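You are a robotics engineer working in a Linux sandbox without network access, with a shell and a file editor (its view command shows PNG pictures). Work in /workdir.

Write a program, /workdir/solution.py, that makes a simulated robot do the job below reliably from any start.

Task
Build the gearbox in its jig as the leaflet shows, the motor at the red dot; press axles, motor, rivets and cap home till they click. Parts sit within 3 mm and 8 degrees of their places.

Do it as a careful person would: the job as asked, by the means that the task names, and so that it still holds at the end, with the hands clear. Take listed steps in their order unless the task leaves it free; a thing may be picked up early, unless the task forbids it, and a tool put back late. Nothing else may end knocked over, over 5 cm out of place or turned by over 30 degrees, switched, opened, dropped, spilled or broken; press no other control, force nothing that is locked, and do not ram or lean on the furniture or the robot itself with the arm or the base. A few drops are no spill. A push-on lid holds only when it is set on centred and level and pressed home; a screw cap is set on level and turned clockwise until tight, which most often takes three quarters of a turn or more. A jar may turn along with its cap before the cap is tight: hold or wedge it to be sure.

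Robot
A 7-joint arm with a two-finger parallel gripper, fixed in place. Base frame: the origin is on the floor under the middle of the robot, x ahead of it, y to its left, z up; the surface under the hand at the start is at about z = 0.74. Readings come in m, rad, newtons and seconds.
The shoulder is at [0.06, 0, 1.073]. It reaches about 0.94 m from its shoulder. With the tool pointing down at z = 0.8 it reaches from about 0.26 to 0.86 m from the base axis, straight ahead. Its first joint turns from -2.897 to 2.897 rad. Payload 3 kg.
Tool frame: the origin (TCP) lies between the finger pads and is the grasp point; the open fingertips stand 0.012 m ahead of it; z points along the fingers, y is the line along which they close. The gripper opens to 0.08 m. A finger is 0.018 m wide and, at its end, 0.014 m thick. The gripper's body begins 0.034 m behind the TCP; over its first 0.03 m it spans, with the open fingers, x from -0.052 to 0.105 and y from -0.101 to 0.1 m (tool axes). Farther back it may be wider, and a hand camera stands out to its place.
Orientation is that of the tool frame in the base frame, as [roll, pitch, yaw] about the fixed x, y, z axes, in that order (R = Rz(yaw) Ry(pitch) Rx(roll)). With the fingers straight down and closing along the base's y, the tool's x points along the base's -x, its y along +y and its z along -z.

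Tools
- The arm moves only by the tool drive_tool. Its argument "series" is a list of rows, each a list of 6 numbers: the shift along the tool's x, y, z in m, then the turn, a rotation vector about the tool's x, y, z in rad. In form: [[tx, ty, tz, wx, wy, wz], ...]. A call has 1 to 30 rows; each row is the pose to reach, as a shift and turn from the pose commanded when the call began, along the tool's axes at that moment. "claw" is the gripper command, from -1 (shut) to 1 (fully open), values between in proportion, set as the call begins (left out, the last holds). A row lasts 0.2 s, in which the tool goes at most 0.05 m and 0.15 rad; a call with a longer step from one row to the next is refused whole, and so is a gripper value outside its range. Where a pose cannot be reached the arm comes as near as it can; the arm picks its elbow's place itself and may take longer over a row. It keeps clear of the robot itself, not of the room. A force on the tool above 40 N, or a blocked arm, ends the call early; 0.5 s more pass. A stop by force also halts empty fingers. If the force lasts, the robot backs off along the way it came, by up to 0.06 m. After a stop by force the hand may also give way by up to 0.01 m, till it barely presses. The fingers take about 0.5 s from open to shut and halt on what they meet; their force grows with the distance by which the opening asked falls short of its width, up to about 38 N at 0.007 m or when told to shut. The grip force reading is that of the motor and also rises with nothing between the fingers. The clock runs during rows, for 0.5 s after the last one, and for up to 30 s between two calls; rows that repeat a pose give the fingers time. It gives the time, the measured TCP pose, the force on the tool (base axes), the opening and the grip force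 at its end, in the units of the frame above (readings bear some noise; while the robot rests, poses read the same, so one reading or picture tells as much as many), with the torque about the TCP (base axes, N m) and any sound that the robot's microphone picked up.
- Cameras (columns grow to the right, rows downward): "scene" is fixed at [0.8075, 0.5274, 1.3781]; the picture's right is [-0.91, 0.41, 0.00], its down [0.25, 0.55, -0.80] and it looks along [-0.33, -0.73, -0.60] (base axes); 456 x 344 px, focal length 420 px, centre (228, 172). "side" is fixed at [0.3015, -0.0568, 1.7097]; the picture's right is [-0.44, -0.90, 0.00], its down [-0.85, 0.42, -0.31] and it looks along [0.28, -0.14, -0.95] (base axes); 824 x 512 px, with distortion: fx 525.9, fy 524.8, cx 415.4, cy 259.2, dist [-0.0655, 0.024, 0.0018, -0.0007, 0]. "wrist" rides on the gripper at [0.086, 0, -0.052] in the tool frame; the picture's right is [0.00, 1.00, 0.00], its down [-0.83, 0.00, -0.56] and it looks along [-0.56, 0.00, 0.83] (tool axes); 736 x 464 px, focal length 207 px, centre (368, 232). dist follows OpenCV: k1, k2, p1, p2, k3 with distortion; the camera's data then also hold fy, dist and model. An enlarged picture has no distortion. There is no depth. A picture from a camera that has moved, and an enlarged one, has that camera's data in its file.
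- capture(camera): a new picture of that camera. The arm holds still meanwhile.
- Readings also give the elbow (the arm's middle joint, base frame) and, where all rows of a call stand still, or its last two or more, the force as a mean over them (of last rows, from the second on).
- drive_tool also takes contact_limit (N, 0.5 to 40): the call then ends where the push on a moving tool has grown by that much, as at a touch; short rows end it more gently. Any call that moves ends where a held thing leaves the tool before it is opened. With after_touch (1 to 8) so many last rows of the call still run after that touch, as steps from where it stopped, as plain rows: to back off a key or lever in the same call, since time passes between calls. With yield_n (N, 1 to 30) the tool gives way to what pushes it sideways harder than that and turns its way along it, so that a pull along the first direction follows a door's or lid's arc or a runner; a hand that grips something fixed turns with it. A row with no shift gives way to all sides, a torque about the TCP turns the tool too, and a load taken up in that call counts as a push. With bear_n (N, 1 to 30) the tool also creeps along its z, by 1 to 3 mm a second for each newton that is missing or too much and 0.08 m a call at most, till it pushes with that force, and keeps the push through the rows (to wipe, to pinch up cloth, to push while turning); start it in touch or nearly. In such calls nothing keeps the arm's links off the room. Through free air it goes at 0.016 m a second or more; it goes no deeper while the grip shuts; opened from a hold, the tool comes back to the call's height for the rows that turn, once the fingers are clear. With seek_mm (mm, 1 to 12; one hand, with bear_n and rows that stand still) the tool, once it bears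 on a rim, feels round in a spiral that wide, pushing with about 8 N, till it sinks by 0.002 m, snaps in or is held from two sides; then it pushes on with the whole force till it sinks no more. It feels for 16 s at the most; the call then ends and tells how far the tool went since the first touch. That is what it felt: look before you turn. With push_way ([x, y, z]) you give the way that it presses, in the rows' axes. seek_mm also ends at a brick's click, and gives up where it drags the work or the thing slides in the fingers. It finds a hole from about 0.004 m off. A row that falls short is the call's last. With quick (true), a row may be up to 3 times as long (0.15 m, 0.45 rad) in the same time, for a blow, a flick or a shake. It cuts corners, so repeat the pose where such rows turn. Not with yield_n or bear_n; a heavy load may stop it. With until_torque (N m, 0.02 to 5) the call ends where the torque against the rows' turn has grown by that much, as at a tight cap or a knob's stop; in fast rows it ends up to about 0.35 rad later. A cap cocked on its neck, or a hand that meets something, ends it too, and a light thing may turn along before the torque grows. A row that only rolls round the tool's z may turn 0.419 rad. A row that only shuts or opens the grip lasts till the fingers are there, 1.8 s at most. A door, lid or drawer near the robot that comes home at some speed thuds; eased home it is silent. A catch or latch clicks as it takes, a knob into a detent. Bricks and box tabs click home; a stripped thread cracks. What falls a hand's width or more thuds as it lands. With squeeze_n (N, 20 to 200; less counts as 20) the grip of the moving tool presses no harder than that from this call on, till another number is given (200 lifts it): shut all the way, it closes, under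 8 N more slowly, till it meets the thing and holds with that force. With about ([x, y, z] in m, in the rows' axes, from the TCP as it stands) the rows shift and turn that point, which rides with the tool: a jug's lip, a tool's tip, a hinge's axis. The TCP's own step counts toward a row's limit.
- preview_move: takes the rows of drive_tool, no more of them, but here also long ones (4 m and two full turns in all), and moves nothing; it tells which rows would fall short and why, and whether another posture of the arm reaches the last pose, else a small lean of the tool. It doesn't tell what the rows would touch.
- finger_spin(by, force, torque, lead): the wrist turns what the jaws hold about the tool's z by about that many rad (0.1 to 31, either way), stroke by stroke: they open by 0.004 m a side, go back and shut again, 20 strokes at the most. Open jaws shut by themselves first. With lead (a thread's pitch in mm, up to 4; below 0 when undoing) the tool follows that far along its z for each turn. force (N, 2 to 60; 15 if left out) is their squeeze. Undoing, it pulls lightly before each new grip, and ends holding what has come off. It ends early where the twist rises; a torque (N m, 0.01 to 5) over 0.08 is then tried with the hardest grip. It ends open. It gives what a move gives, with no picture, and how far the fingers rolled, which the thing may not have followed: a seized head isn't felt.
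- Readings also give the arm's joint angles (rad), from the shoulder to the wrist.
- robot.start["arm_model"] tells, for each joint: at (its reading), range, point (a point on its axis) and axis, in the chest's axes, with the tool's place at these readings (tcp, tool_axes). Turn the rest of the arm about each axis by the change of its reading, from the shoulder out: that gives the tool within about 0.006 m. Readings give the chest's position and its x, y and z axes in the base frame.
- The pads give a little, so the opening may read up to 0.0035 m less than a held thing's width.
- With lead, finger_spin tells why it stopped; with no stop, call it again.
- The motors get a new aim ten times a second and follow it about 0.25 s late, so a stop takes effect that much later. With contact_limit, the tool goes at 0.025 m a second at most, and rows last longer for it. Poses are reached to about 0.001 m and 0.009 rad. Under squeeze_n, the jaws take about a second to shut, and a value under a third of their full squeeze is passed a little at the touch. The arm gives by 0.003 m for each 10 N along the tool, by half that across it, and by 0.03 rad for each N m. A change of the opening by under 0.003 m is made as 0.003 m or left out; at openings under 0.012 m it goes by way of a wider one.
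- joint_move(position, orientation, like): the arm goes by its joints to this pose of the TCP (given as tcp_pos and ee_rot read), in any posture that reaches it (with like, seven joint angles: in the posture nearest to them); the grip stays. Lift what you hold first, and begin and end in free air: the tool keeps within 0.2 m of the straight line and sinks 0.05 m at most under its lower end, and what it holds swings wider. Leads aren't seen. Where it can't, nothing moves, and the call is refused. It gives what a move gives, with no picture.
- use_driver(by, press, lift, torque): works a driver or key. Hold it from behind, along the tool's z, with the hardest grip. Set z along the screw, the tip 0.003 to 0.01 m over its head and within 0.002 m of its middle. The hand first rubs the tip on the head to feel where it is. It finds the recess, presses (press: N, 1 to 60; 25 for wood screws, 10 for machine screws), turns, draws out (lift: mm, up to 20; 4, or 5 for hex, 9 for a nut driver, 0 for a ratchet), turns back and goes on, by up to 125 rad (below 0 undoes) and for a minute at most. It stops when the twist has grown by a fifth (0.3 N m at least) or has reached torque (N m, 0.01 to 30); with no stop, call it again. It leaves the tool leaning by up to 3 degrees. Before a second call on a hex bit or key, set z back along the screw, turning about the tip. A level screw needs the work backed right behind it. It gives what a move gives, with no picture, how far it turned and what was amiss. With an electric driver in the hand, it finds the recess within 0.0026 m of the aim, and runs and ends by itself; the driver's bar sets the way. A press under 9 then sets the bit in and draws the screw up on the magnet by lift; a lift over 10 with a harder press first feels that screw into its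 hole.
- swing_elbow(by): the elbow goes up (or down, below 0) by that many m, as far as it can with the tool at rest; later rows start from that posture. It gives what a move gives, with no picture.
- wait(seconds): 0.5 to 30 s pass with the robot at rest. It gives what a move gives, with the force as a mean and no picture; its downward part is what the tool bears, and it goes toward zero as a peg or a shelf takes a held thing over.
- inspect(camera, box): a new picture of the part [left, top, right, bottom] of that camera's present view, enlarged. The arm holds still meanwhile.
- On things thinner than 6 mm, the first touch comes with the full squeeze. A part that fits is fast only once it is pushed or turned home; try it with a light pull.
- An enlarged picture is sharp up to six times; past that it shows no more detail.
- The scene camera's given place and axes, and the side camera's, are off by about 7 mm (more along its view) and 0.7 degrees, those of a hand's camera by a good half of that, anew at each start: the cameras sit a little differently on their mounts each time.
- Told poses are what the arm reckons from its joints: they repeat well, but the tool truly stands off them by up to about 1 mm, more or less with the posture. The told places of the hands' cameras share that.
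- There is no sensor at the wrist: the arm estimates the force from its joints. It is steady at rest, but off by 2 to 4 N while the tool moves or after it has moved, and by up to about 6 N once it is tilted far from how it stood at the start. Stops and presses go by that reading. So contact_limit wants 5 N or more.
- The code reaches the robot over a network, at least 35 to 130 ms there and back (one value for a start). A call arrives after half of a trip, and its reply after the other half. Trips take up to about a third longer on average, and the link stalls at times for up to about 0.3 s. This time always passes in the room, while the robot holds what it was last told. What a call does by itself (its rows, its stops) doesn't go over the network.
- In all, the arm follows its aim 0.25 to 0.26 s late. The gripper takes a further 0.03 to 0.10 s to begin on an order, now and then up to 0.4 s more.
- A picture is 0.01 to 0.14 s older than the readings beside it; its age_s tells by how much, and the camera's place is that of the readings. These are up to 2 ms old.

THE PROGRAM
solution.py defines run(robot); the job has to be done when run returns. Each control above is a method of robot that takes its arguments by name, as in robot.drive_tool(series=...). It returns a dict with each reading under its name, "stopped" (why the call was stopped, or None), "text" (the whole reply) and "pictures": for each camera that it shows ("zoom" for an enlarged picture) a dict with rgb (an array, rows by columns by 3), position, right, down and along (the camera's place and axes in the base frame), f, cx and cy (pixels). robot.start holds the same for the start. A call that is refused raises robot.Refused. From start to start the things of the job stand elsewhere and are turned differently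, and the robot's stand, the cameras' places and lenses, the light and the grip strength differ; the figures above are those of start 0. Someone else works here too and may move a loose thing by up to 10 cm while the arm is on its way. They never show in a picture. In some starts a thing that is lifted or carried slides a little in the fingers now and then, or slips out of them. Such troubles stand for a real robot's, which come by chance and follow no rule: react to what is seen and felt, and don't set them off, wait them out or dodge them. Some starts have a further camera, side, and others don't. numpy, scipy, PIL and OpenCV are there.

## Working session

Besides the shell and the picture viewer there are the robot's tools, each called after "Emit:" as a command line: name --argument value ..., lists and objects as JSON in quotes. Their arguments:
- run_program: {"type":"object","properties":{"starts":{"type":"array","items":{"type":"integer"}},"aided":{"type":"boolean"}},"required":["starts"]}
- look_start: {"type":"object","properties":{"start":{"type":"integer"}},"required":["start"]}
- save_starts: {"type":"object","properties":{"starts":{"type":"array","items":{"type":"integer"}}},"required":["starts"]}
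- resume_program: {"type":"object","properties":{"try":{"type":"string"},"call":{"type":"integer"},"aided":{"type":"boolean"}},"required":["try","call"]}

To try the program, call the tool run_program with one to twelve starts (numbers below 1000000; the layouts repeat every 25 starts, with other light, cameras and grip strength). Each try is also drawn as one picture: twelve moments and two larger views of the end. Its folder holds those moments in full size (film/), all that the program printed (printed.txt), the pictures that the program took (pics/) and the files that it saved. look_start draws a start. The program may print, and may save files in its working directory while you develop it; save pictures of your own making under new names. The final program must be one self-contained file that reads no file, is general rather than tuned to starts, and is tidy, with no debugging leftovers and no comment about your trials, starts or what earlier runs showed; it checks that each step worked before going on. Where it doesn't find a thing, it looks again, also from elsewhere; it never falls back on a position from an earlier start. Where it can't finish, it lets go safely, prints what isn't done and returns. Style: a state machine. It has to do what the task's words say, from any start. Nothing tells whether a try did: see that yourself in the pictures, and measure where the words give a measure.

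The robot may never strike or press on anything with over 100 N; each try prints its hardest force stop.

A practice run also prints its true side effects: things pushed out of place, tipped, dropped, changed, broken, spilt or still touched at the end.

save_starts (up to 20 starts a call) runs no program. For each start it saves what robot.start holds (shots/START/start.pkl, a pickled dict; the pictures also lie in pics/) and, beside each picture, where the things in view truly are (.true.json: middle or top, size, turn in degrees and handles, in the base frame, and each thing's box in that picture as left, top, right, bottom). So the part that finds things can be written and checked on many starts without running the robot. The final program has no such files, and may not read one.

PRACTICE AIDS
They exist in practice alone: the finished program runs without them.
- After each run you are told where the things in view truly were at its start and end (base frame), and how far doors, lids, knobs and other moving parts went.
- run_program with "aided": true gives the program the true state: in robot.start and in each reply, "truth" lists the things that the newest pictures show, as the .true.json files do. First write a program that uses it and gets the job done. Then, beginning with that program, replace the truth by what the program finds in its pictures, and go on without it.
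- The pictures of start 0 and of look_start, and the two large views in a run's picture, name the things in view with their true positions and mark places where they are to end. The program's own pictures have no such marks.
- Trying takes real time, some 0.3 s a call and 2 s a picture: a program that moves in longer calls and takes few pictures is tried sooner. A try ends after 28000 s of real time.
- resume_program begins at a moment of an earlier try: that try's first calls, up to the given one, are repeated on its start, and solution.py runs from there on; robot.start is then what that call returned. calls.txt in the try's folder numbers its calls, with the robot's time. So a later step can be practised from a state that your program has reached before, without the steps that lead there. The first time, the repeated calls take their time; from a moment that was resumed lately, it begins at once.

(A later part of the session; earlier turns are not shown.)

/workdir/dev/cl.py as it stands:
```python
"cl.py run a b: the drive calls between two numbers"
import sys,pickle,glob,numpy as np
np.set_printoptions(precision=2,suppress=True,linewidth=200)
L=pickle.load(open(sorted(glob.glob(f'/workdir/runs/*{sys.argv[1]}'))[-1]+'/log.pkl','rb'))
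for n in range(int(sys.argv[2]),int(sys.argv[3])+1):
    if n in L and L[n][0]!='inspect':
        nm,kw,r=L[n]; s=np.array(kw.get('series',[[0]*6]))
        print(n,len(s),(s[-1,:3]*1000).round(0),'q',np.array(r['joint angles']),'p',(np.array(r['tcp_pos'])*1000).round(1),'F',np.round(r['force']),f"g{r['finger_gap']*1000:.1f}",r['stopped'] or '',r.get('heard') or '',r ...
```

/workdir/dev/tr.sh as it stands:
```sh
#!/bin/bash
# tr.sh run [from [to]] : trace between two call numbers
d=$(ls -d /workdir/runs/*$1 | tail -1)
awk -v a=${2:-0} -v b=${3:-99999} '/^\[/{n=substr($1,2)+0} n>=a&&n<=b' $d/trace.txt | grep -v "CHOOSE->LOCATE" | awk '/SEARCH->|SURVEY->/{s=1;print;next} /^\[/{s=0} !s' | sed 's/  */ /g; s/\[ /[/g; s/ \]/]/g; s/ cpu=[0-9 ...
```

```bash
cd /workdir && W=330 dev/tr.sh 023_start19 488 530; cat src/f_plan.py
```

```text
[488] RELEASE->CHECK rivet b=[-214.98 -120.6 44.14] t0 seat[0.59 -0.17 0.15] t=841
[490] CHECK->CHOOSE rivet b=[-214.85 -121.18 44.32] t0 seat[0. 0. 0.] t=841
 register met=0.77 d=[-0.47 0.25 -0.02] r=-0.05
 fit rivet met=0.87 d=[-0.05 0. 0.05] r=[0.07 -0.05 0.]
[492] LOCATE->PLAN rivet b=[190.93 94.48 5.21] t90 t=850
 identify rivet score=0.85 d=[0.4 0.71 -0.38] tilt=90
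[496] PLAN->PICK rivet b=[190.93 94.48 5.21] t90 goal=aside cost=13.2 w=10.3 rough=True tilt 11->11 lift=6.4 mid=[6.67 -0.35 11.33] t=850
[496] PICK->LOCATE rivet b=[190.93 94.48 5.21] t90 gap=15.8 t=871
 fit rivet met=0.93 d=[0.18 0.22 0.12] r=[0.04 0. -0.01]
 #501 ['claw=-1.0'] row 1: the force on the tool p=[816.3 -324.7 763.3] F=[1. -2. 5.] 
[503] LOCATE->SEARCH rivet b=[190.93 94.48 5.21] t90 t=876
 identify rivet score=0.37 d=[19.27 -0.42 -0.92] tilt=77
[507] SEARCH->CHOOSE rivet b=[190.93 94.48 5.21] t90 roller[182 130 5].94; cap[16 -195 5].99; rivet[190 119 3].44 fix=[-0.27 -0.79 -0.63][0.51 0.21 0.04] t=904
[525] LOCATE->PLAN rivet b=[188.07 117.35 4.91] t90 t=914
 identify rivet score=0.75 d=[-1.45 2.02 2.12] tilt=90
[529] PLAN->LOCATE roller b=[182.1 130. 5.37] t0 t=914
[529] LOCATE->PLAN roller b=[180.25 129.68 6.12] t0 t=948
 identify roller score=0.84 d=[-0.31 1.85 0.75] tilt=0


# ---------------------------------------------------------------- room for the hand

def skin(sections, spacing):
    """Points over a body whose sections across z are rectangles (z, x0, x1, y0, y1); the first one is its face."""
    sections = np.array(sections, float)
    points = []
    for i, (a, b) in enumerate(zip(sections, sections[1:])):
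        for t in np.linspace(0, 1, math.ceil(abs(b[0] - a[0]) / (1.5 * spacing)) + 1)[min(i, 1):]:
            z, x0, x1, y0, y1 = a + t * (b - a)
            xs, ys = (np.linspace(lo, hi, math.ceil(abs(hi - lo) / spacing) + 1) for lo, hi in ((x0, x1), (y0, y1)))
            points += [(x, y, z) for x in xs for y in ys
                       if z == sections[0, 0] or x in (xs[0], xs[-1]) or y in (ys[0], ys[-1])]
    return np.array(points) * MM


def finger_points(shut, opened):
    """The space that both fingers sweep between two openings (mm)."""
    inner, outer = shut / 2, opened / 2
    one = np.vstack([skin([(12, -9, 9, inner, outer + 14), (-2, -9, 9, inner, outer + 18)], 3.5),
                     skin([(-8, -10, 10, inner, outer + 21), (-20, -10.5, 10.5, inner, outer + 26)], 6)])
    return np.vstack([one, one * (1, -1, 1)])


BODY = np.vstack([
    skin([(-36, -20, 20, -98, 98), (-50, -22, 22, -102, 102)], 11),
    skin([(-70, -26, 26, -104, 104), (-126, -33, 33, -104, 104)], 26),
    skin([(-45, -52, -20, -19, 19), (-85, -52, -20, -19, 19)], 11),
    skin([(-49, 86, 93, -14, 14), (-59, 72, 105, -14, 14), (-72, 70, 111, -14, 14), (-90, 50, 100, -14, 14)], 11),
    *(circle(14) * 58 * MM - EZ * depth * MM for depth in range(120, 300, 35))])
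SIGHT = np.linspace((25, 0, -8), (80, 0, -48), 10) * MM     # from the camera to the fingers
WRIST_BALL = 75 * MM * np.vstack([circle(8), circle(6) * 0.7 - 0.7 * EZ, -EZ])


class Relief:
    """The height of everything round a place, widened by each of some margins."""

    def __init__(self, heights, origin, cell, margins):
        self.origin, self.cell = origin, cell
        self.maps = [cv2.dilate(heights, disc(margin * MM / cell)) for margin in margins]

    def room(self, points):
        """For each margin, by how much the rows of points stay above everything."""
        cells = ((points[..., :2] - self.origin) / self.cell + 0.5).astype(np.int32).clip(0, len(self.maps[0]) - 1)
        index = cells[..., 1] * len(self.maps[0]) + cells[..., 0]
        return [(points[..., 2] - heights.ravel()[index]).min(-1) for heights in self.maps]


def carried(tools, points):
    return points.astype(np.float32) @ tools[:, :3, :3].transpose(0, 2, 1).astype(np.float32) + \
        tools[:, None, :3, 3].astype(np.float32)


class Site:
    """Rates poses of the tool near one place: how well the arm reaches them and how much room the hand has."""

    def __init__(self, joints, near, far, failed):
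        self.joints, self.near, self.far, self.failed = joints, near, far, failed

    def reach(self, tools):
        keys = np.round(np.hstack([tools[:, :3, 3] / (8 * MM), tools[:, :3, 1:3].reshape(-1, 6) * 40]))
        _, chosen, back = np.unique(keys, axis=0, return_index=True, return_inverse=True)
        q, room, points = self.joints.solve(tools[chosen])
        balls = np.concatenate([(points[:, 5] + t * (points[:, 3] - points[:, 5]))[:, None] + WRIST_BALL
                                for t in (0.0, 0.25, 0.5)], 1)
        cost = (np.maximum(0.35 - room, 0) / 0.25) ** 2 + (np.maximum(np.abs(q[:, 4]) - 1.7, 0) / 0.5) ** 2
        return np.where((room > 0.06) & (self.far.room(balls)[0] > 0), cost, np.inf)[back.ravel()]

    def body(self, tools):
        tight, wide = self.far.room(carried(tools, BODY))
        cost = 0.4 * (wide < 2.4 * MM) + 0.4 * np.maximum(1 - tight / (8 * MM), 0)
        cost += 1.5 * (self.far.room(carried(tools, SIGHT))[0] < 0)
        return np.where(tight > 2.4 * MM, cost, np.inf)

    def fingers(self, tools, points):
        rooms = np.array(self.near.room(carried(tools, points))) < 0.6 * MM
        return np.where(rooms[0], np.inf, 0.8 * rooms[1] + 0.3 * rooms[2])

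    def aloft(self, tools, points):
        return np.where(self.far.room(carried(tools, points))[1] > 10 * MM, 0.0, np.inf)

    def rate(self, tools, points, aloft=False):
        shape = tools.shape[:-2]
        tools = tools.reshape(-1, 4, 4)
        tilt = np.arccos(np.clip(-tools[:, 2, 2], -1, 1))
        bearing = self.joints.bearing(tools[:, :3, 3])
        turned = 1 + tools[:, 0, 0] * np.cos(bearing) + tools[:, 1, 0] * np.sin(bearing)
        cost = np.where(tilt < 60 * DEG, 0.6 * (tilt / (30 * DEG)) ** 2 + 0.12 * turned, np.inf)
        for T in self.failed:
            near = np.linalg.norm(tools[:, :3, 3] - T[:3, 3], axis=1) < 0.045
            cost += 2.5 * near * ((tools[:, :3, :3] * T[:3, :3]).sum((1, 2)) > 1 + 2 * math.cos(20 * DEG))
        for test in (self.reach, self.body, lambda rows: (self.aloft if aloft else self.fingers)(rows, points)):
            left = np.isfinite(cost)
            if left.any():
                cost[left] += test(tools[left])
        return cost.reshape(shape)


# ---------------------------------------------------------------- grasps

OPENING = 6.0           # by how many mm the fingers stand wider than a part
RAKE = 45.0             # how many mm a part is drawn out of a corner
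LEANS = np.array([0, 4, 8, 12, 16, 20, 25, 30, 34, 38, 42, 45, 48, 50, 52]) * DEG
PAD_CORNERS = np.array([(x, 0, z) for x in (-9, 9) for z in (12, -6)]) * MM


@dataclass
class Grasp:
    cost: float
    tool: np.ndarray        # where the tool takes the part
    part: np.ndarray        # the part's pose at that moment
    width: float
    rough: bool = False         # good only to move the part to a free spot
    goal: object = None
    spot: np.ndarray = None     # the part's pose when it is let go


def tilt_of(T):
    return angle_between(T[:3, 2], EZ)


def spins(centre, count):
    """Turns about the upright line through a point."""
    return np.array([pose(centre) @ flat_pose(0, 0, 0, a) @ pose(-centre) for a in np.arange(count) * 2 * math.pi / count])


def settled(kind, T, within=5):
    """A part's pose, stood plumb where it is so within some degrees; a round one with its y level."""
    middle, axis = at(T, z=kind.height / 2), T[:3, 2]
    if abs(axis[2]) > math.cos(within * DEG) and not kind.length:
        axis = EZ * np.sign(axis[2])
    return pose(middle - axis * kind.height / 2 * MM, frame_along(axis, -EZ if kind.round else T[:3, 0]))


def lies_thin(kind, T):
    """Whether the fingers have to touch the ground to get hold of a part."""
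    return kind is AXLE and abs(T[2, 2]) < 0.2


def closings(kind, T):
    """The ways to close on a part: direction, width, the points that the pads may meet, their weight, a cost."""
    zs = np.arange(kind.band[0] + 0.25, kind.band[1], 0.5)
    line = np.outer(zs, EZ) * MM
    share = 0.5 / min(9.0, kind.band[1] - kind.band[0])
    plumb = abs(T[2, 2]) > math.cos(5 * DEG)
    if kind.length:
        strip = np.vstack([line + EX * x * MM for x in np.arange(-kind.length / 2, kind.length / 2, 2)])
        ways = [(T[:3, 1], kind.width, strip, share / 8, 0.0)]
    elif kind is MOTOR and plumb:
        ways = [(T[:3, :3] @ direction(a * DEG), 20, line, share, c) for a, c in ((90, 0.0), (65, 0.4), (115, 0.4))]
        ways.append((T[:3, 0], 14.5, line, share, 0.2))
    elif kind is MOTOR:
        across = unit(np.cross(EZ, T[:3, 2]))
        ways = [(across, 20, line, share, 0.0) if abs(across @ T[:3, 1]) > 0.75 else (T[:3, 0], 14.5, line, share, 0.3)]
    elif lies_thin(kind, T):
        ways = [(T[:3, 1], kind.width, line - 1.2 * MM * EX, 4 * share, 0.0)]
    else:
        ways = [(T[:3, 1], kind.width, line, share, 0.0)]
    if abs(T[2, 2]) < 0.35 and not kind.length and not kind.shelf and kind is not AXLE:
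        face = np.vstack([circle(12) * r * MM for r in (0.6, 1.4)]) + EZ * kind.height / 2 * MM
        ways.append((T[:3, 2], kind.height, face, 1 / 24, 1.5))
    if kind.round and plumb:
        return ways
    return [(side * way[0], *way[1:]) for way in ways for side in SIDES]


def holds(kind, T, closing, patch, weight):
    """Poses of the tool that close along one direction on a part, and the cost of each for its grip."""
    patch = apply(T, patch)
    middle = patch.mean(0)
    base = frame_along(np.cross(np.cross(closing, -EZ), closing), np.cross(closing, -EZ))
    ahead, down = base[:, 0], base[:, 2]
    lowest = (apply(T, kind.shape.corners) @ down).max()
    if kind.shelf and T[2, 2] > 0.99:
        lowest = at(T, z=kind.shelf) @ down
    span = np.abs((patch - middle) @ ahead).max() / MM
    shifts = np.arange(-60, 61, 10.0) if kind.length else np.arange(-24, 24.1, 1.5)
    shifts = shifts[np.abs(shifts) < span + (0 if kind.length else 7)]
    rises = np.r_[-4, -2, 0.8, 1.6, 2.6, 4, 5.5, 7, 8.5, np.arange(10, 28, 2)]
    tools = []
    for lean in np.r_[-LEANS[:0:-1], LEANS]:
        R = base @ rot(EY * lean)
        corners = PAD_CORNERS @ R.T
        centre = R @ np.array([-5.5 * np.sin(2 * lean), 0, 7]) * MM
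        for shift, rise in itertools.product(shifts, rises):
            depth = lowest - rise * MM - (corners @ down).max() - middle @ down
            tools.append(pose(middle + ahead * (shift * MM - centre @ ahead) + down * depth, R))
    tools = np.array(tools)
    seen = np.einsum("hpi,hij->hpj", patch - tools[:, None, :3, 3], tools[:, :3, :3]) / MM
    inside = np.minimum(np.minimum(9 - np.abs(seen[..., 0]), 12 - seen[..., 2]), seen[..., 2] + 6)
    cover = np.clip(inside / 2, 0, 1) * weight
    share = cover.sum(1)
    contact = (cover[..., None] * seen).sum(1) / np.maximum(share, 1e-9)[:, None]
    cost = 3 * (1 - np.minimum(share, 1)) ** 2 + 0.3 * (contact[:, 0] / 6) ** 2 + 0.2 * ((contact[:, 2] - 6) / 6) ** 2
    body = np.einsum("hpi,hij->hpj", apply(T, kind.shape.corners) - tools[:, None, :3, 3], tools[:, :3, :3]) / MM
    good = (share > 0.25) & (body[..., 2].min(1) > -31)
    if kind.length:
        cost += (((tools[:, :3, 3] - middle) @ ahead) / (40 * MM)) ** 2
    if kind.shelf:
        good &= ((carried(tools, PAD_CORNERS) - T[:3, 3]) @ T[:3, 2]).min(1) > (kind.shelf + 0.6) * MM
    return tools[good], cost[good]


def ways_to_take(kind, T, site):
    """For each way of closing, the holds that have room, cheapest first."""
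    kind = WHEEL if kind is GEAR and T[2, 2] < -0.7 else kind
    T = settled(kind, T)
    turns = spins(T[:3, 3], 24 if kind.round and abs(T[2, 2]) > 0.9999 else 1)
    for closing, width, patch, weight, extra in closings(kind, T):
        tools, cost = holds(kind, T, closing, patch, weight)
        if len(tools):
            rated = site.rate(turns @ tools[:, None], finger_points(width, width + OPENING))
            cost = cost + extra + rated.min(1) + (closing[2] / 0.2) ** 2
            best = rated.argmin(1)
            order = [i for i in np.argsort(cost) if np.isfinite(cost[i])]
            yield [Grasp(cost[i], turns[best[i]] @ tools[i], turns[best[i]] @ T, width) for i in order]


def rough_ways(kind, T, site, slant):
    """Holds that leave the part's pose in the hand in doubt: the case by a post, a small part askew.

    The line along which the fingers close rises by slant (degrees), which gets the hand into a corner.
    """
    if kind is CASE and not slant:
        for place in POSTS:
            for grasps in ways_to_take(POST, T @ pose(np.r_[place, 0] * MM), site):
                yield [Grasp(g.cost, g.tool, T, g.width, True) for g in grasps]
    elif not kind.length and (slant or tilt_of(T) > 5 * DEG):
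        corners = apply(T, kind.shape.corners)
        corners = corners[kind.shape.corners[:, 2] > kind.shelf * MM] if kind.shelf and tilt_of(T) < 5 * DEG else corners
        for angle in np.arange(0, 360, 15) * DEG:
            closing = unit(direction(angle) + EZ * math.tan(slant * DEG))
            across = corners @ closing
            centre = at(T, z=kind.height / 2)
            centre[2] = max(centre[2], corners[:, 2].max() - 5 * MM) if slant else centre[2]
            centre += closing * ((across.max() + across.min()) / 2 - centre @ closing)
            patch = apply(inv(T), centre + np.array(list(itertools.product((-1, 1), repeat=3))) * MM)
            tools, cost = holds(kind, T, closing, patch, 1 / 8)
            width = np.ptp(across) / MM
            if len(tools):
                cost = cost + site.rate(tools, finger_points(width, width + OPENING))
                yield [Grasp(cost[i], tools[i], T, width, True) for i in np.argsort(cost) if np.isfinite(cost[i])]


def way_to_rake(kind, T, site, toward):
    """How one finger of the open hand best draws a part some way toward a place, or None."""
    corners, middle = apply(T, kind.shape.corners), at(T, z=kind.height / 2)
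    fingers = finger_points(80, 80)
    tools, shifts = [], []
    for yaw, side, slant, lean in itertools.product(range(0, 360, 10), SIDES, (0, 5, 10, 15), range(-40, 41, 10)):
        R = tool_axes(yaw * DEG) @ rot(EY * lean * DEG) @ rot(EX * side * slant * DEG)
        behind = unit(side * R[:, 1] * (1, 1, 0))
        place = middle + behind * (((corners - middle) @ behind).max() + 3 * MM) - R @ (-lean / 6, side * 40, 12) * MM
        place[2] = corners[:, 2].min() + MM - (fingers @ R[2]).min()
        tools.append(pose(place, R))
        shifts.append(pose(-behind * RAKE * MM) - np.eye(4))
    tools, shifts = np.array(tools), np.array(shifts)
    cost = sum(site.rate(tools + share * shifts, fingers) for share in (0, 0.33, 0.67, 1)) / 4
    cost -= 2 * unit(shifts[:, :3, 3]) @ unit(toward - middle)
    i = cost.argmin()
    return Grasp(cost[i], tools[i], T, 80 - OPENING, True, spot=T + shifts[i]) if np.isfinite(cost[i]) else None


def cheapest_move(ways, goal, site, best=None):
    """The grasp, and the pose among a goal's, that together cost least, or else the best so far."""
    for grasps in ways:
        for start in range(0, len(grasps), 40):
            batch = grasps[start:start + 40]
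            if best and batch[0].cost + goal.costs.min() >= best.cost:
                break
            width = batch[0].width
            in_part = np.array([inv(g.part) @ g.tool for g in batch])
            cost = site.rate(goal.poses @ in_part[:, None], finger_points(width, width + OPENING - 2)) + goal.costs
            cost += np.array([g.cost for g in batch])[:, None]
            i, j = np.unravel_index(cost.argmin(), cost.shape)
            if cost[i, j] < (best.cost if best else np.inf):
                best = replace(batch[i], cost=cost[i, j], goal=goal, spot=goal.poses[j])
    return best
```

```bash
cd /workdir && python dev/cl.py 023_start18 432 440 | cut -c1-220; python dev/cl.py 023_start18 465 474 | cut -c1-220; python dev/cl.py 023_start19 496 503 | cut -c1-220; cat dev/pv.py | head -30
```

```text
433 16 [10. 47. 45.] q [ 0.69  1.1   0.3   1.13 -0.25  0.93 -1.19] p [537.  598.6 780.7] F [-2. -2.  1.] g21.6   
435 4 [ 1. -1. 10.] q [ 0.69  1.12  0.3   1.12 -0.25  0.92 -1.19] p [536.6 598.3 770.6] F [-2. -1.  0.] g21.6   
436 8 [ 1. -0. 15.] q [ 0.7   1.16  0.29  1.1  -0.25  0.91 -1.19] p [537.3 598.5 755.3] F [-2. -2.  1.] g21.6   
437 1 [0. 0. 0.] q [ 0.7   1.16  0.29  1.1  -0.26  0.9  -1.18] p [537.2 598.5 755.4] F [-1. -2.  2.] g11.5   
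438 1 [0. 0. 0.] q [ 0.7   1.16  0.29  1.1  -0.26  0.9  -1.18] p [537.2 598.5 755.4] F [-1. -2.  2.] g21.6   
439 6 [ -2.   0. -25.] q [ 0.69  1.1   0.3   1.14 -0.25  0.92 -1.18] p [536.9 598.6 780.3] F [-4. -2. -2.] g21.6   
440 16 [-47.   5. -43.] q [ 0.93  1.06  0.04  1.05 -0.05  1.04  0.08] p [508.8 632.7 825.9] F [-2. -2.  1.] g21.6   
466 27 [17. 38. -5.] q [0.24 0.69 0.57 1.96 1.36 0.3  0.63] p [519.2 467.5 830.1] F [-0. -3. -2.] g15.7   
467 7 [-34. -14.  33.] q [0.19 0.83 0.6  1.9  1.55 0.33 0.6 ] p [514.9 466.6 782.1] F [ 0. -2. -2.] g15.7   
469 4 [-7.  0.  7.] q [0.2  0.86 0.58 1.88 1.5  0.35 0.62] p [515.4 467.6 771.2] F [-0. -4. -1.] g15.7   
470 8 [-12.   0.   9.] q [0.2  0.89 0.58 1.86 1.52 0.35 0.59] p [515.5 468.  757.9] F [-0. -4.  4.] g15.7   
471 1 [0. 0. 0.] q [0.2  0.89 0.58 1.86 1.52 0.35 0.59] p [515.5 467.4 758.1] F [-1. -1.  1.] g12.0   
472 1 [0. 0. 0.] q [0.2  0.89 0.58 1.86 1.52 0.35 0.59] p [516.  467.3 757.8] F [-1. -2.  4.] g15.0   
473 6 [ 20.  -0. -15.] q [0.2  0.83 0.59 1.9  1.5  0.35 0.64] p [515.3 467.8 781.9] F [-1. -2. -3.] g15.0   
474 28 [ 42.  42. -26.] q [ 0.61  0.71  0.15  1.7  -0.04  0.67 -0.28] p [557.1 473.9 830.2] F [-4. -1. -2.] g15.0   
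497 7 [  1. -38.  45.] q [-0.51  1.25  0.22  0.88 -0.36  0.86  1.34] p [ 813.1 -324.2  781.7] F [ 2. -1.  0.] g16.2   
499 3 [ 2. -1. 10.] q [-0.5   1.28  0.21  0.85 -0.36  0.86  1.34] p [ 813.9 -324.1  771.9] F [1. 0. 0.] g16.2   
500 8 [ 2. -2. 15.] q [-0.5   1.32  0.21  0.81 -0.36  0.85  1.33] p [ 813.7 -324.1  757.2] F [ 0. -0.  2.] g16.2   
501 1 [0. 0. 0.] q [-0.5   1.31  0.21  0.81 -0.35  0.85  1.33] p [ 816.3 -324.7  763.3] F [ 1. -2.  5.] g0.0 stopped in row 1: the force on the tool passed its limit at 40 N (the readings are from after the stop); the co
502 1 [0. 0. 0.] q [-0.5   1.31  0.21  0.81 -0.35  0.86  1.33] p [ 816.3 -324.3  763.3] F [ 1. -1.  0.] g15.8   
503 6 [ -3.   4. -24.] q [-0.5   1.24  0.21  0.88 -0.35  0.86  1.34] p [ 815.4 -324.3  786.3] F [ 2. -1. -1.] g15.8   
"pv.py run call...: the pictures of these calls (or the next picture after), brightened"
from rp import *
d=folder(sys.argv[1]); R=Replay(d,0); ims=[]
for n in map(int,sys.argv[2:]):
    k=min(k for k in R.files if k>=n); im=cv2.imread(R.files[k]); g=min(3,190/np.percentile(im,95))
    im=np.uint8(np.clip(im*g,0,255)); cv2.putText(im,str(k),(5,25),0,0.8,(0,255,255),2); ims.append(im)
tile(ims,min(3,len(ims)) if len(ims)!=4 else 2,w=560 if len(ims)>4 else 700)
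```

```bash
cd /workdir/dev && python pv.py 023_start18 434 441 445 468 && cat ../src/c_models.py | sed -n 1,175p
```

```text
# ---------------------------------------------------------------- the kit (sizes in mm)

AXLE_X = (-30, -6, 18, 42)
BOSS_TOPS = (10, 14, 18, 22)
POSTS = ((-60.5, -21), (-60.5, 21), (60.5, -21), (60.5, 21))
MOTOR_X = -53
AXLE_CUPS = [(-126 + 36 * i, -58) for i in range(4)]
RIVET_CUPS = [(18 + 36 * i, -58) for i in range(4)]
GEAR_PEGS = [(-125 + 50 * i, 55) for i in range(4)]
MOTOR_RING = (-125, -2)
JIG_TOP = 8
RED_DOT = (-82.7, 0, JIG_TOP)
LEAFLET_LEAN = 28 * DEG
SIDES = (-1, 1)
TOP_ONLY, BOTTOM_ONLY, NO_RIMS = (False, True), (True, False), (False, False)
MIRROR = ("pale", "beige", "mat", "dark")


def board_shape():
    shape = Shape(2.0, "beige").box((-155, 155), (-85, 85), (0, 6))
    for place in AXLE_CUPS:
        shape.cone(5.5, 6, 17, *place).ring(2.36, 17, *place)
    for place in RIVET_CUPS:
        shape.cone(4.4, 6, 18, *place).ring(2.4, 18, *place)
    for place in GEAR_PEGS:
        shape.cone(5.8, 6, 14, *place)
    return shape.paint("beige", "dark").cone(9.4, 6, 17, *MOTOR_RING).ring(6.4, 17, *MOTOR_RING)


def jig_shape():
    shape = Shape(2.0, "pale").box((-87.5, 87.5), (-45.5, 45.5), (0, 8))
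    shape.paint("red").cone(4, 7, 8, RED_DOT[0], rims=TOP_ONLY, outline=False).paint("dark", "pale")
    for x, y in itertools.product(SIDES, SIDES):
        for chamfer, zs, rims in ((0, (8, 12), BOTTOM_ONLY), (2, (12, 14), TOP_ONLY)):
            shape.box((54.4 * x, 75.4 * x), ((27.4 + chamfer) * y, 34.4 * y), zs, rims=rims)
            shape.box(((68.4 + chamfer) * x, 75.4 * x), (13.4 * y, 34.4 * y), zs, rims=rims)
    return shape


def case_shape():
    shape = Shape(1.5, "dark").box((-68, 68), (-27, 27), (0, 4))
    shape.box((65.2, 68), (-16, 16), (4, 14), rims=TOP_ONLY)
    shape.box((-64.7, -61), (-10.3, 10.3), (4, 25), rims=TOP_ONLY, uprights=())
    for side in SIDES:
        shape.box((-55, 55), (24.2 * side, 27 * side), (4, 14), rims=TOP_ONLY)
        shape.box((-61, -48), (10.3 * side, 13 * side), (4, 25), rims=TOP_ONLY)
    for place in POSTS:
        shape.cone(5.5, 4, 34, *place).ring(3.1, 34, *place)
    for x, top in zip(AXLE_X, BOSS_TOPS):
        shape.cone(4.1, 4, top, x).ring(2.45, top, x)
    return shape


def plate_shape():
    shape = Shape(1.5, "sky").box((-68, 68), (-27, 27), (0, 3)).ring(11.63, 3, -52).ring(4.76, 3, AXLE_X[3])
    for place in POSTS:
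        shape.ring(2.36, 3, *place)
    for x in AXLE_X[:3]:
        shape.ring(2.03, 3, x)
    return shape


def rest_shape():
    shape = Shape(1.5, "beige").box((-48, 48), (-8, 8), (0, 9))
    for side in SIDES:
        shape.box((30.5 * side, 38.5 * side), (-32, 32), (0, 9))
    return shape


def wheel_shape(colour):
    return Shape(0.8, colour).cone(16.75, 0, 3, outline=False).cone(19, 0, 3, outline=False)


def with_shaft(shape):
    return shape.cone(3.9, 3, 27).cone(2.5, 27, 33)


def axle_shape():
    shape = Shape(0.6, "pale").cone(0.8, 0, 0.7, r1=1.5).cone(1.5, 32.3, 33, r1=0.8)
    return shape.paint(*MIRROR).cone(1.5, 0.7, 32.3, rims=NO_RIMS)


def motor_shape():
    shape = Shape(0.7, "pale").barrel(10.1, 7.2, 26.7, 31.7).cone(3, 31.7, 33.3)
    for side in SIDES:
        for x in SIDES:
            shape.line((x, 6 * side, 31.9), (x, 6 * side, 34.7))
    shape.paint(*MIRROR).barrel(10.1, 7.2, 7.2, 26.7, rims=BOTTOM_ONLY)
    return shape.paint("brass", "yellow").cone(5.6, 0, 4.9, rims=NO_RIMS)


def rivet_shape():
    shape = Shape(0.5, "dark").cone(1.05, 0, 0.8, r1=1.85, rims=BOTTOM_ONLY).cone(1.85, 0.8, 9, rims=NO_RIMS)
    return shape.cone(4.95, 9, 15).cone(4.95, 15, 16, r1=3.95, rims=TOP_ONLY)


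@dataclass(eq=False)
class Kind:
    """A sort of thing. Its z points up in the gearbox, from its underside."""
    name: str
    shape: Shape
    height: float = 0.0
    width: float = 0.0      # between the pads
    band: tuple = ()        # the stretch of z that the pads may hold
    length: float = 0.0     # of the flat sides that the pads hold; 0 for a small part
    shelf: float = 0.0      # the top of a wheel that the fingers must stay above
    flips: bool = False     # alike at both ends
    flats: bool = False     # a small part that is not round
    glint: tuple = ()       # the pale streak on a mirror-like part that lies: its x upward, half its width, its ends
    toothed: Shape = None   # a gear's shape with its teeth
    pitch: float = 0.0      # the turn in degrees after which the teeth repeat

    @property
    def round(self):
        return not self.length and not self.flats

    @property
    def tipping(self):
        """The tilt from which it still falls back onto its underside."""
        return math.atan2(self.shape.corners[:, 0].max() / MM, self.height / (5 if self.shelf else 2))

    @cached_property
    def radius(self):
        """Of the ball about its middle that holds it, in m."""
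        return float(np.linalg.norm(self.shape.corners - EZ * self.height / 2 * MM, axis=1).max())


@dataclass(eq=False)
class Thing:
    kind: Kind
    pose: np.ndarray
    score: float = 1.0      # how sure it is that it is there

    @property
    def middle(self):
        return at(self.pose, z=self.kind.height / 2)

    @property
    def solid(self):
        return self.kind.shape, self.pose

    @property
    def blocks(self):
        return [apply(self.pose, block) for block in self.kind.shape.blocks]

    def hides(self, points, eye):
        return self.kind.shape.hides(apply(inv(self.pose), points), apply(inv(self.pose), eye))


def sleeve(colour, height):
    shape = Shape(0.5, colour).cone(5, 0, height).ring(2.7, 0).ring(2.7, height)
    return Kind(colour + " sleeve", shape, height, 9.6, (0, height), flips=True)


BOARD, JIG, REST = Kind("board", board_shape()), Kind("jig", jig_shape()), Kind("plate rest", rest_shape())
CASE = Kind("case", case_shape(), 34, 54, (1, 14), length=110)
POST = Kind("post", Shape().cone(5.5, 25, 34), 34, 11, (25, 34), shelf=25)
PLATE = Kind("plate", plate_shape(), 3, 54, (0, 3), length=136)
AXLE = Kind("axle", axle_shape(), 33, 3, (1, 32), flips=True, glint=(0.5, 1.0, 1, 32))
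GEAR = Kind("white gear", wheel_shape("pale").cone(4.75, 3, 7.5, outline=False).ring(7, 7.5).ring(1.7, 7.5),
            7.5, 10.5, (3, 7.5), shelf=3, toothed=Shape(0.8).teeth(36, 0, 3, 0.5).teeth(12, 3, 7.5).ring(1.7, 7.5), pitch=30)
OUTPUT = Kind("output gear", with_shaft(wheel_shape("orange")), 33, 7.8, (3, 27), shelf=3,
              toothed=with_shaft(Shape(0.8).teeth(36, 0, 3)), pitch=10)
WHEEL = Kind("wheel", GEAR.shape, 7.5, 35, (0, 3))
MOTOR = Kind("motor", motor_shape(), 32, 20, (8, 31.5), flats=True, glint=(7.2, 6.5, 7.5, 26.7))
SLEEVES = [sleeve("red", 16), sleeve("yellow", 12), sleeve("blue", 8)]
RIVET = Kind("rivet", rivet_shape(), 16, 9.5, (9, 16))
ROLLER = Kind("roller", Shape(0.8, "dark").cone(10.9, 0, 12).ring(4.6, 0).ring(4.6, 12), 12, 21, (0, 12), flips=True)
CAP = Kind("cap", Shape(0.6, "green").cone(7, 0, 8).cone(7, 8, 9, r1=6, rims=TOP_ONLY).ring(2.7, 0), 9, 14, (0, 8.5))

# A finger, with x outward from its pad and y toward its tip: what it hides, and the edges that show best.
FINGER = Shape().box((0, 14.5), (-6.5, 11.5), (-9, 9)).prism([(8, -6), (12, -40), (28, -40), (28, -20), (15, -5)], -11, 11)
PALM = Shape().box((-53, 22), (-104, 104), (-100, -34))
```

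View /workdir/m.png

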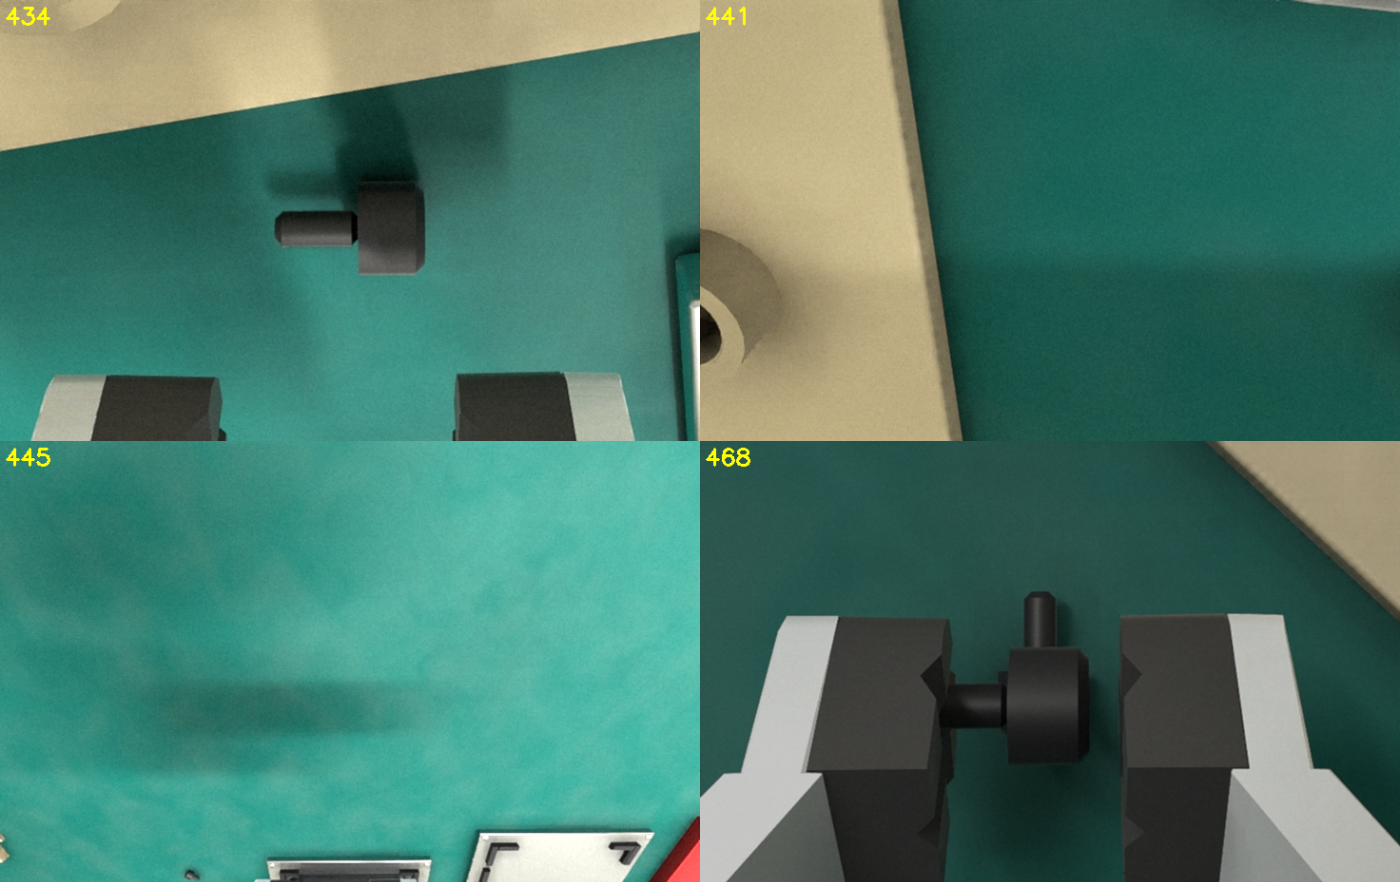

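```bash
cd /workdir && grep -h -A1 "PLAN->PICK *rivet" runs/*/trace.txt | grep -A1 -E "w=1[0-9]\.|rough=True" | sed 's/  */ /g' | grep -v "^--" | sed -E 's/ cpu=[0-9.]*//; s/ q3=[-0-9.]*//; s/b=\[[^]]*\]//' | cut -c1-150 | head -60; echo; grep -h -A1 "PLAN->PICK" runs/*/trace.txt | grep -A1 -E "rough=True" | grep -v rivet | sed 's/  */ /g' | grep -v "^--" | sed -E 's/ cpu=[0-9.]*//; s/ q3=[-0-9.]*//; s/b=\[[^]]*\]//' | cut -c1-150 | head -40
```

```text
[426] PLAN->PICK rivet  t88 goal=aside cost=9.6 w=13.3 rough=True tilt 12->12 lift=5.9 mid=[ 2.73 -1.26 9.34] t=716
[426] PICK->CARRY rivet  t88 gap=9.2 t=728
[492] PLAN->PICK rivet  t89 goal=lying cost=6.9 w=16.0 rough=False tilt 4->4 lift=5.2 mid=[-3.56 -0. 9.72] t=839
[492] PICK->CARRY rivet  t89 gap=15.0 t=849
[493] PLAN->PICK rivet  t91 goal=lying cost=7.1 w=16.0 rough=False tilt 4->4 lift=5.2 mid=[-5.42 0. 9.09] t=837
[493] PICK->CARRY rivet  t91 gap=14.9 t=848
[540] PLAN->PICK rivet  t91 goal=lying cost=8.9 w=16.0 rough=False tilt 25->25 lift=5.2 mid=[ 2.6 -0. 10.63] t=916
[540] PICK->CARRY rivet  t91 gap=14.7 t=927
[40] PLAN->PICK rivet  t90 goal=lying cost=6.8 w=16.0 rough=False tilt 0->0 lift=5.2 mid=[ 1.5 -0. 8.05] t=72
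[40] PICK->CARRY rivet  t90 gap=15.0 t=81
[615] PLAN->PICK rivet  t88 goal=aside cost=12.2 w=15.5 rough=True tilt 38->38 lift=5.8 mid=[-5.58 0.94 9.74] t=1179
[615] PICK->LOCATE rivet  t88 gap=21.7 t=1191
[621] PLAN->PICK rivet  t88 goal=aside cost=12.2 w=15.5 rough=True tilt 38->38 lift=5.9 mid=[-5.58 0.94 9.74] t=1200
[621] PICK->LOCATE rivet  t88 gap=21.7 t=1211
[627] PLAN->PICK rivet  t88 goal=aside cost=12.2 w=15.5 rough=True tilt 38->38 lift=5.9 mid=[-5.57 0.95 9.74] t=1220
[627] PICK->LOCATE rivet  t88 gap=21.7 t=1232
[633] PLAN->PICK rivet  t95 goal=aside cost=12.2 w=15.4 rough=True tilt 38->38 lift=7.5 mid=[-5.67 0.98 9.87] t=1240
[633] PICK->LOCATE rivet  t95 gap=21.7 t=1252
[657] PLAN->PICK rivet  t88 goal=aside cost=12.2 w=15.5 rough=True tilt 38->38 lift=5.9 mid=[-5.57 0.94 9.73] t=1293
[657] PICK->LOCATE rivet  t88 gap=21.7 t=1304
[663] PLAN->PICK rivet  t88 goal=aside cost=12.2 w=15.5 rough=True tilt 38->38 lift=5.9 mid=[-5.57 0.95 9.73] t=1312
[663] PICK->LOCATE rivet  t88 gap=21.7 t=1324
[669] PLAN->PICK rivet  t88 goal=aside cost=12.2 w=15.5 rough=True tilt 38->38 lift=5.9 mid=[-5.56 0.95 9.73] t=1332
[669] PICK->LOCATE rivet  t88 gap=21.7 t=1342
[675] PLAN->PICK rivet  t88 goal=aside cost=12.2 w=15.5 rough=True tilt 38->38 lift=5.9 mid=[-5.57 0.95 9.73] t=1350
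[675] PICK->LOCATE rivet  t88 gap=21.7 t=1362
[700] PLAN->PICK rivet  t89 goal=lying cost=8.3 w=16.0 rough=False tilt 20->20 lift=5.2 mid=[ 7.25 -0. 8.43] t=1403
[700] PICK->CARRY rivet  t89 gap=14.5 t=1414
[767] PLAN->PICK rivet  t87 goal=aside cost=12.6 w=15.6 rough=True tilt 42->42 lift=5.8 mid=[-5.82 0.93 9.63] t=1535
[767] PICK->CARRY rivet  t87 gap=9.0 t=1553
[866] PLAN->PICK rivet  t100 goal=lying cost=8.6 w=16.0 rough=False tilt 10->0 lift=5.2 mid=[-0. -0. 11.25] t=1717
[866] PICK->CARRY rivet  t100 gap=15.1 t=1727
[640] PLAN->PICK rivet  t90 goal=lying cost=7.7 w=16.0 rough=False tilt 12->12 lift=5.2 mid=[-1.68 -0. 10.23] t=1296
[640] PICK->CARRY rivet  t90 gap=15.0 t=1307
[470] PLAN->PICK rivet  t88 goal=aside cost=9.5 w=14.6 rough=True tilt 4->4 lift=5.9 mid=[-2.43 -1.12 9.34] t=904
[470] PICK->CARRY rivet  t88 gap=8.5 t=919
[561] PLAN->PICK rivet  t180 goal=aside cost=12.2 w=9.5 rough=True tilt 0->0 lift=16.9 mid=[-0. 0. 6.2] t=1068
[561] PICK->CARRY rivet  t180 gap=8.9 t=1085
[575] PLAN->PICK rivet  t180 goal=aside cost=15.2 w=9.4 rough=True tilt 0->0 lift=16.9 mid=[-0. -0. 6.2] t=1100
[575] PICK->CARRY rivet  t180 gap=8.5 t=1116
[589] PLAN->PICK rivet  t180 goal=aside cost=18.2 w=9.5 rough=True tilt 0->0 lift=16.9 mid=[-0. -0. 6.2] t=1129
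[589] PICK->CARRY rivet  t180 gap=8.4 t=1146
[603] PLAN->PICK rivet  t180 goal=aside cost=21.2 w=9.4 rough=True tilt 0->0 lift=16.9 mid=[-0. -0. 6.2] t=1160
[603] PICK->CARRY rivet  t180 gap=8.5 t=1176
[617] PLAN->PICK rivet  t180 goal=aside cost=24.2 w=9.5 rough=True tilt 0->0 lift=16.9 mid=[ 0. -0. 6.2] t=1189
[617] PICK->CARRY rivet  t180 gap=8.4 t=1205
[631] PLAN->PICK rivet  t180 goal=aside cost=27.2 w=9.4 rough=True tilt 0->0 lift=16.9 mid=[-0. -0. 6.2] t=1218
[631] PICK->CARRY rivet  t180 gap=8.5 t=1234
[645] PLAN->PICK rivet  t180 goal=aside cost=30.2 w=9.5 rough=True tilt 0->0 lift=16.9 mid=[-0. -0. 6.2] t=1247
[645] PICK->CARRY rivet  t180 gap=8.5 t=1263
[659] PLAN->PICK rivet  t180 goal=aside cost=33.2 w=9.4 rough=True tilt 0->0 lift=16.9 mid=[-0. 0. 6.2] t=1276
[659] PICK->CARRY rivet  t180 gap=8.4 t=1292
[673] PLAN->PICK rivet  t180 goal=aside cost=36.2 w=9.5 rough=True tilt 0->0 lift=16.9 mid=[-0. -0. 6.2] t=1305
[673] PICK->CARRY rivet  t180 gap=8.5 t=1321
[687] PLAN->PICK rivet  t180 goal=aside cost=39.2 w=9.4 rough=True tilt 0->0 lift=16.9 mid=[-0. -0. 6.2] t=1334
[687] PICK->CARRY rivet  t180 gap=8.4 t=1350
[701] PLAN->PICK rivet  t180 goal=aside cost=42.2 w=9.5 rough=True tilt 0->0 lift=16.9 mid=[ 0. -0. 6.2] t=1363
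[701] PICK->CARRY rivet  t180 gap=8.5 t=1378
[715] PLAN->PICK rivet  t180 goal=aside cost=45.2 w=9.4 rough=True tilt 0->0 lift=16.9 mid=[ 0. -0. 6.2] t=1391
[715] PICK->CARRY rivet  t180 gap=8.5 t=1407

[376] PLAN->PICK red sleeve  t6 seat[0.57 1.37 4.85] goal=aside cost=9.6 w=10.1 rough=True tilt 0->0 lift=2.0 mid=[0. 0. 6.18] t=618
[376] PICK->CARRY red sleeve  t6 seat[0.57 1.37 4.85] gap=8.8 t=631
[30] PLAN->PICK case  t0 goal=aside cost=10.2 w=11.0 rough=True tilt 16->16 lift=1.6 mid=[-24.37 55.89 30.77] t=63
[30] PICK->LOCATE case  t0 gap=16.8 t=79
[38] PLAN->PICK case  t0 goal=aside cost=10.2 w=11.0 rough=True tilt 16->16 lift=1.7 mid=[-24.36 55.9 30.68] t=92
[38] PICK->LOCATE case  t0 gap=16.8 t=109
[46] PLAN->PICK case  t0 goal=aside cost=10.2 w=11.0 rough=True tilt 16->16 lift=1.6 mid=[-24.39 55.87 30.75] t=122
[46] PICK->LOCATE case  t0 gap=16.8 t=138
[54] PLAN->PICK case  t0 goal=aside cost=10.2 w=11.0 rough=True tilt 16->16 lift=1.7 mid=[-24.37 55.89 30.73] t=151
[54] PICK->LOCATE case  t0 gap=16.8 t=167
[83] PLAN->PICK case  t0 goal=aside cost=10.2 w=11.0 rough=True tilt 16->16 lift=1.6 mid=[-24.42 55.87 30.64] t=230
[83] PICK->LOCATE case  t0 gap=16.8 t=246
[91] PLAN->PICK case  t0 goal=aside cost=10.2 w=11.0 rough=True tilt 16->16 lift=1.6 mid=[-24.38 55.87 30.8 ] t=259
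[91] PICK->LOCATE case  t0 gap=16.8 t=274
[99] PLAN->PICK case  t0 goal=aside cost=10.2 w=11.0 rough=True tilt 16->16 lift=1.7 mid=[-24.38 55.88 30.71] t=287
[99] PICK->CARRY case  t0 gap=9.9 t=309
[294] PLAN->PICK axle  t90 goal=aside cost=12.2 w=28.4 rough=True tilt 15->15 lift=11.5 mid=[-6. -0. 11.] t=589
[294] PICK->LOCATE axle  t90 gap=34.8 t=615
[351] PLAN->PICK red sleeve  t90 goal=aside cost=9.8 w=18.8 rough=True tilt 16->16 lift=6.5 mid=[ 0.65 0. 10. ] t=631
[351] PICK->CARRY red sleeve  t90 gap=17.3 t=645
[302] PLAN->PICK axle  t86 goal=aside cost=16.2 w=28.7 rough=True tilt 16->16 lift=11.5 mid=[-7.1 0. 11.63] t=506
[302] PICK->LOCATE axle  t86 gap=34.9 t=539
[362] PLAN->PICK axle  t82 goal=aside cost=20.7 w=30.1 rough=True tilt 15->15 lift=11.4 mid=[ 1.5 -0. 11.65] t=662
[362] PICK->LOCATE axle  t82 gap=36.0 t=693
[402] PLAN->PICK axle  t58 goal=aside cost=20.1 w=24.2 rough=True tilt 9->9 lift=2.4 mid=[-6.13 -0. 15.97] t=742
[402] PICK->LOCATE axle  t58 gap=30.0 t=766
[812] PLAN->PICK axle  t35 goal=aside cost=13.7 w=16.7 rough=True tilt 8->8 lift=2.0 mid=[ 6. -0. 18.95] t=1254
[812] PICK->LOCATE axle  t35 gap=22.6 t=1268
```

```bash
cd /workdir/dev && python pv.py 023_start19 493 498 504 526 && ls ../runs/023_start19 ../runs/023_start19/film | head -40
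```

```text
../runs/023_start19:
calls.txt
film
film.png
log.pkl
pics
printed.txt
snaps
solution.py
start.pkl
trace.txt

../runs/023_start19/film:
00_0s.png
01_58s.png
02_112s.png
03_165s.png
04_234s.png
05_368s.png
06_524s.png
07_808s.png
08_967s.png
09_1136s.png
10_1438s.png
11_1643s.png
```

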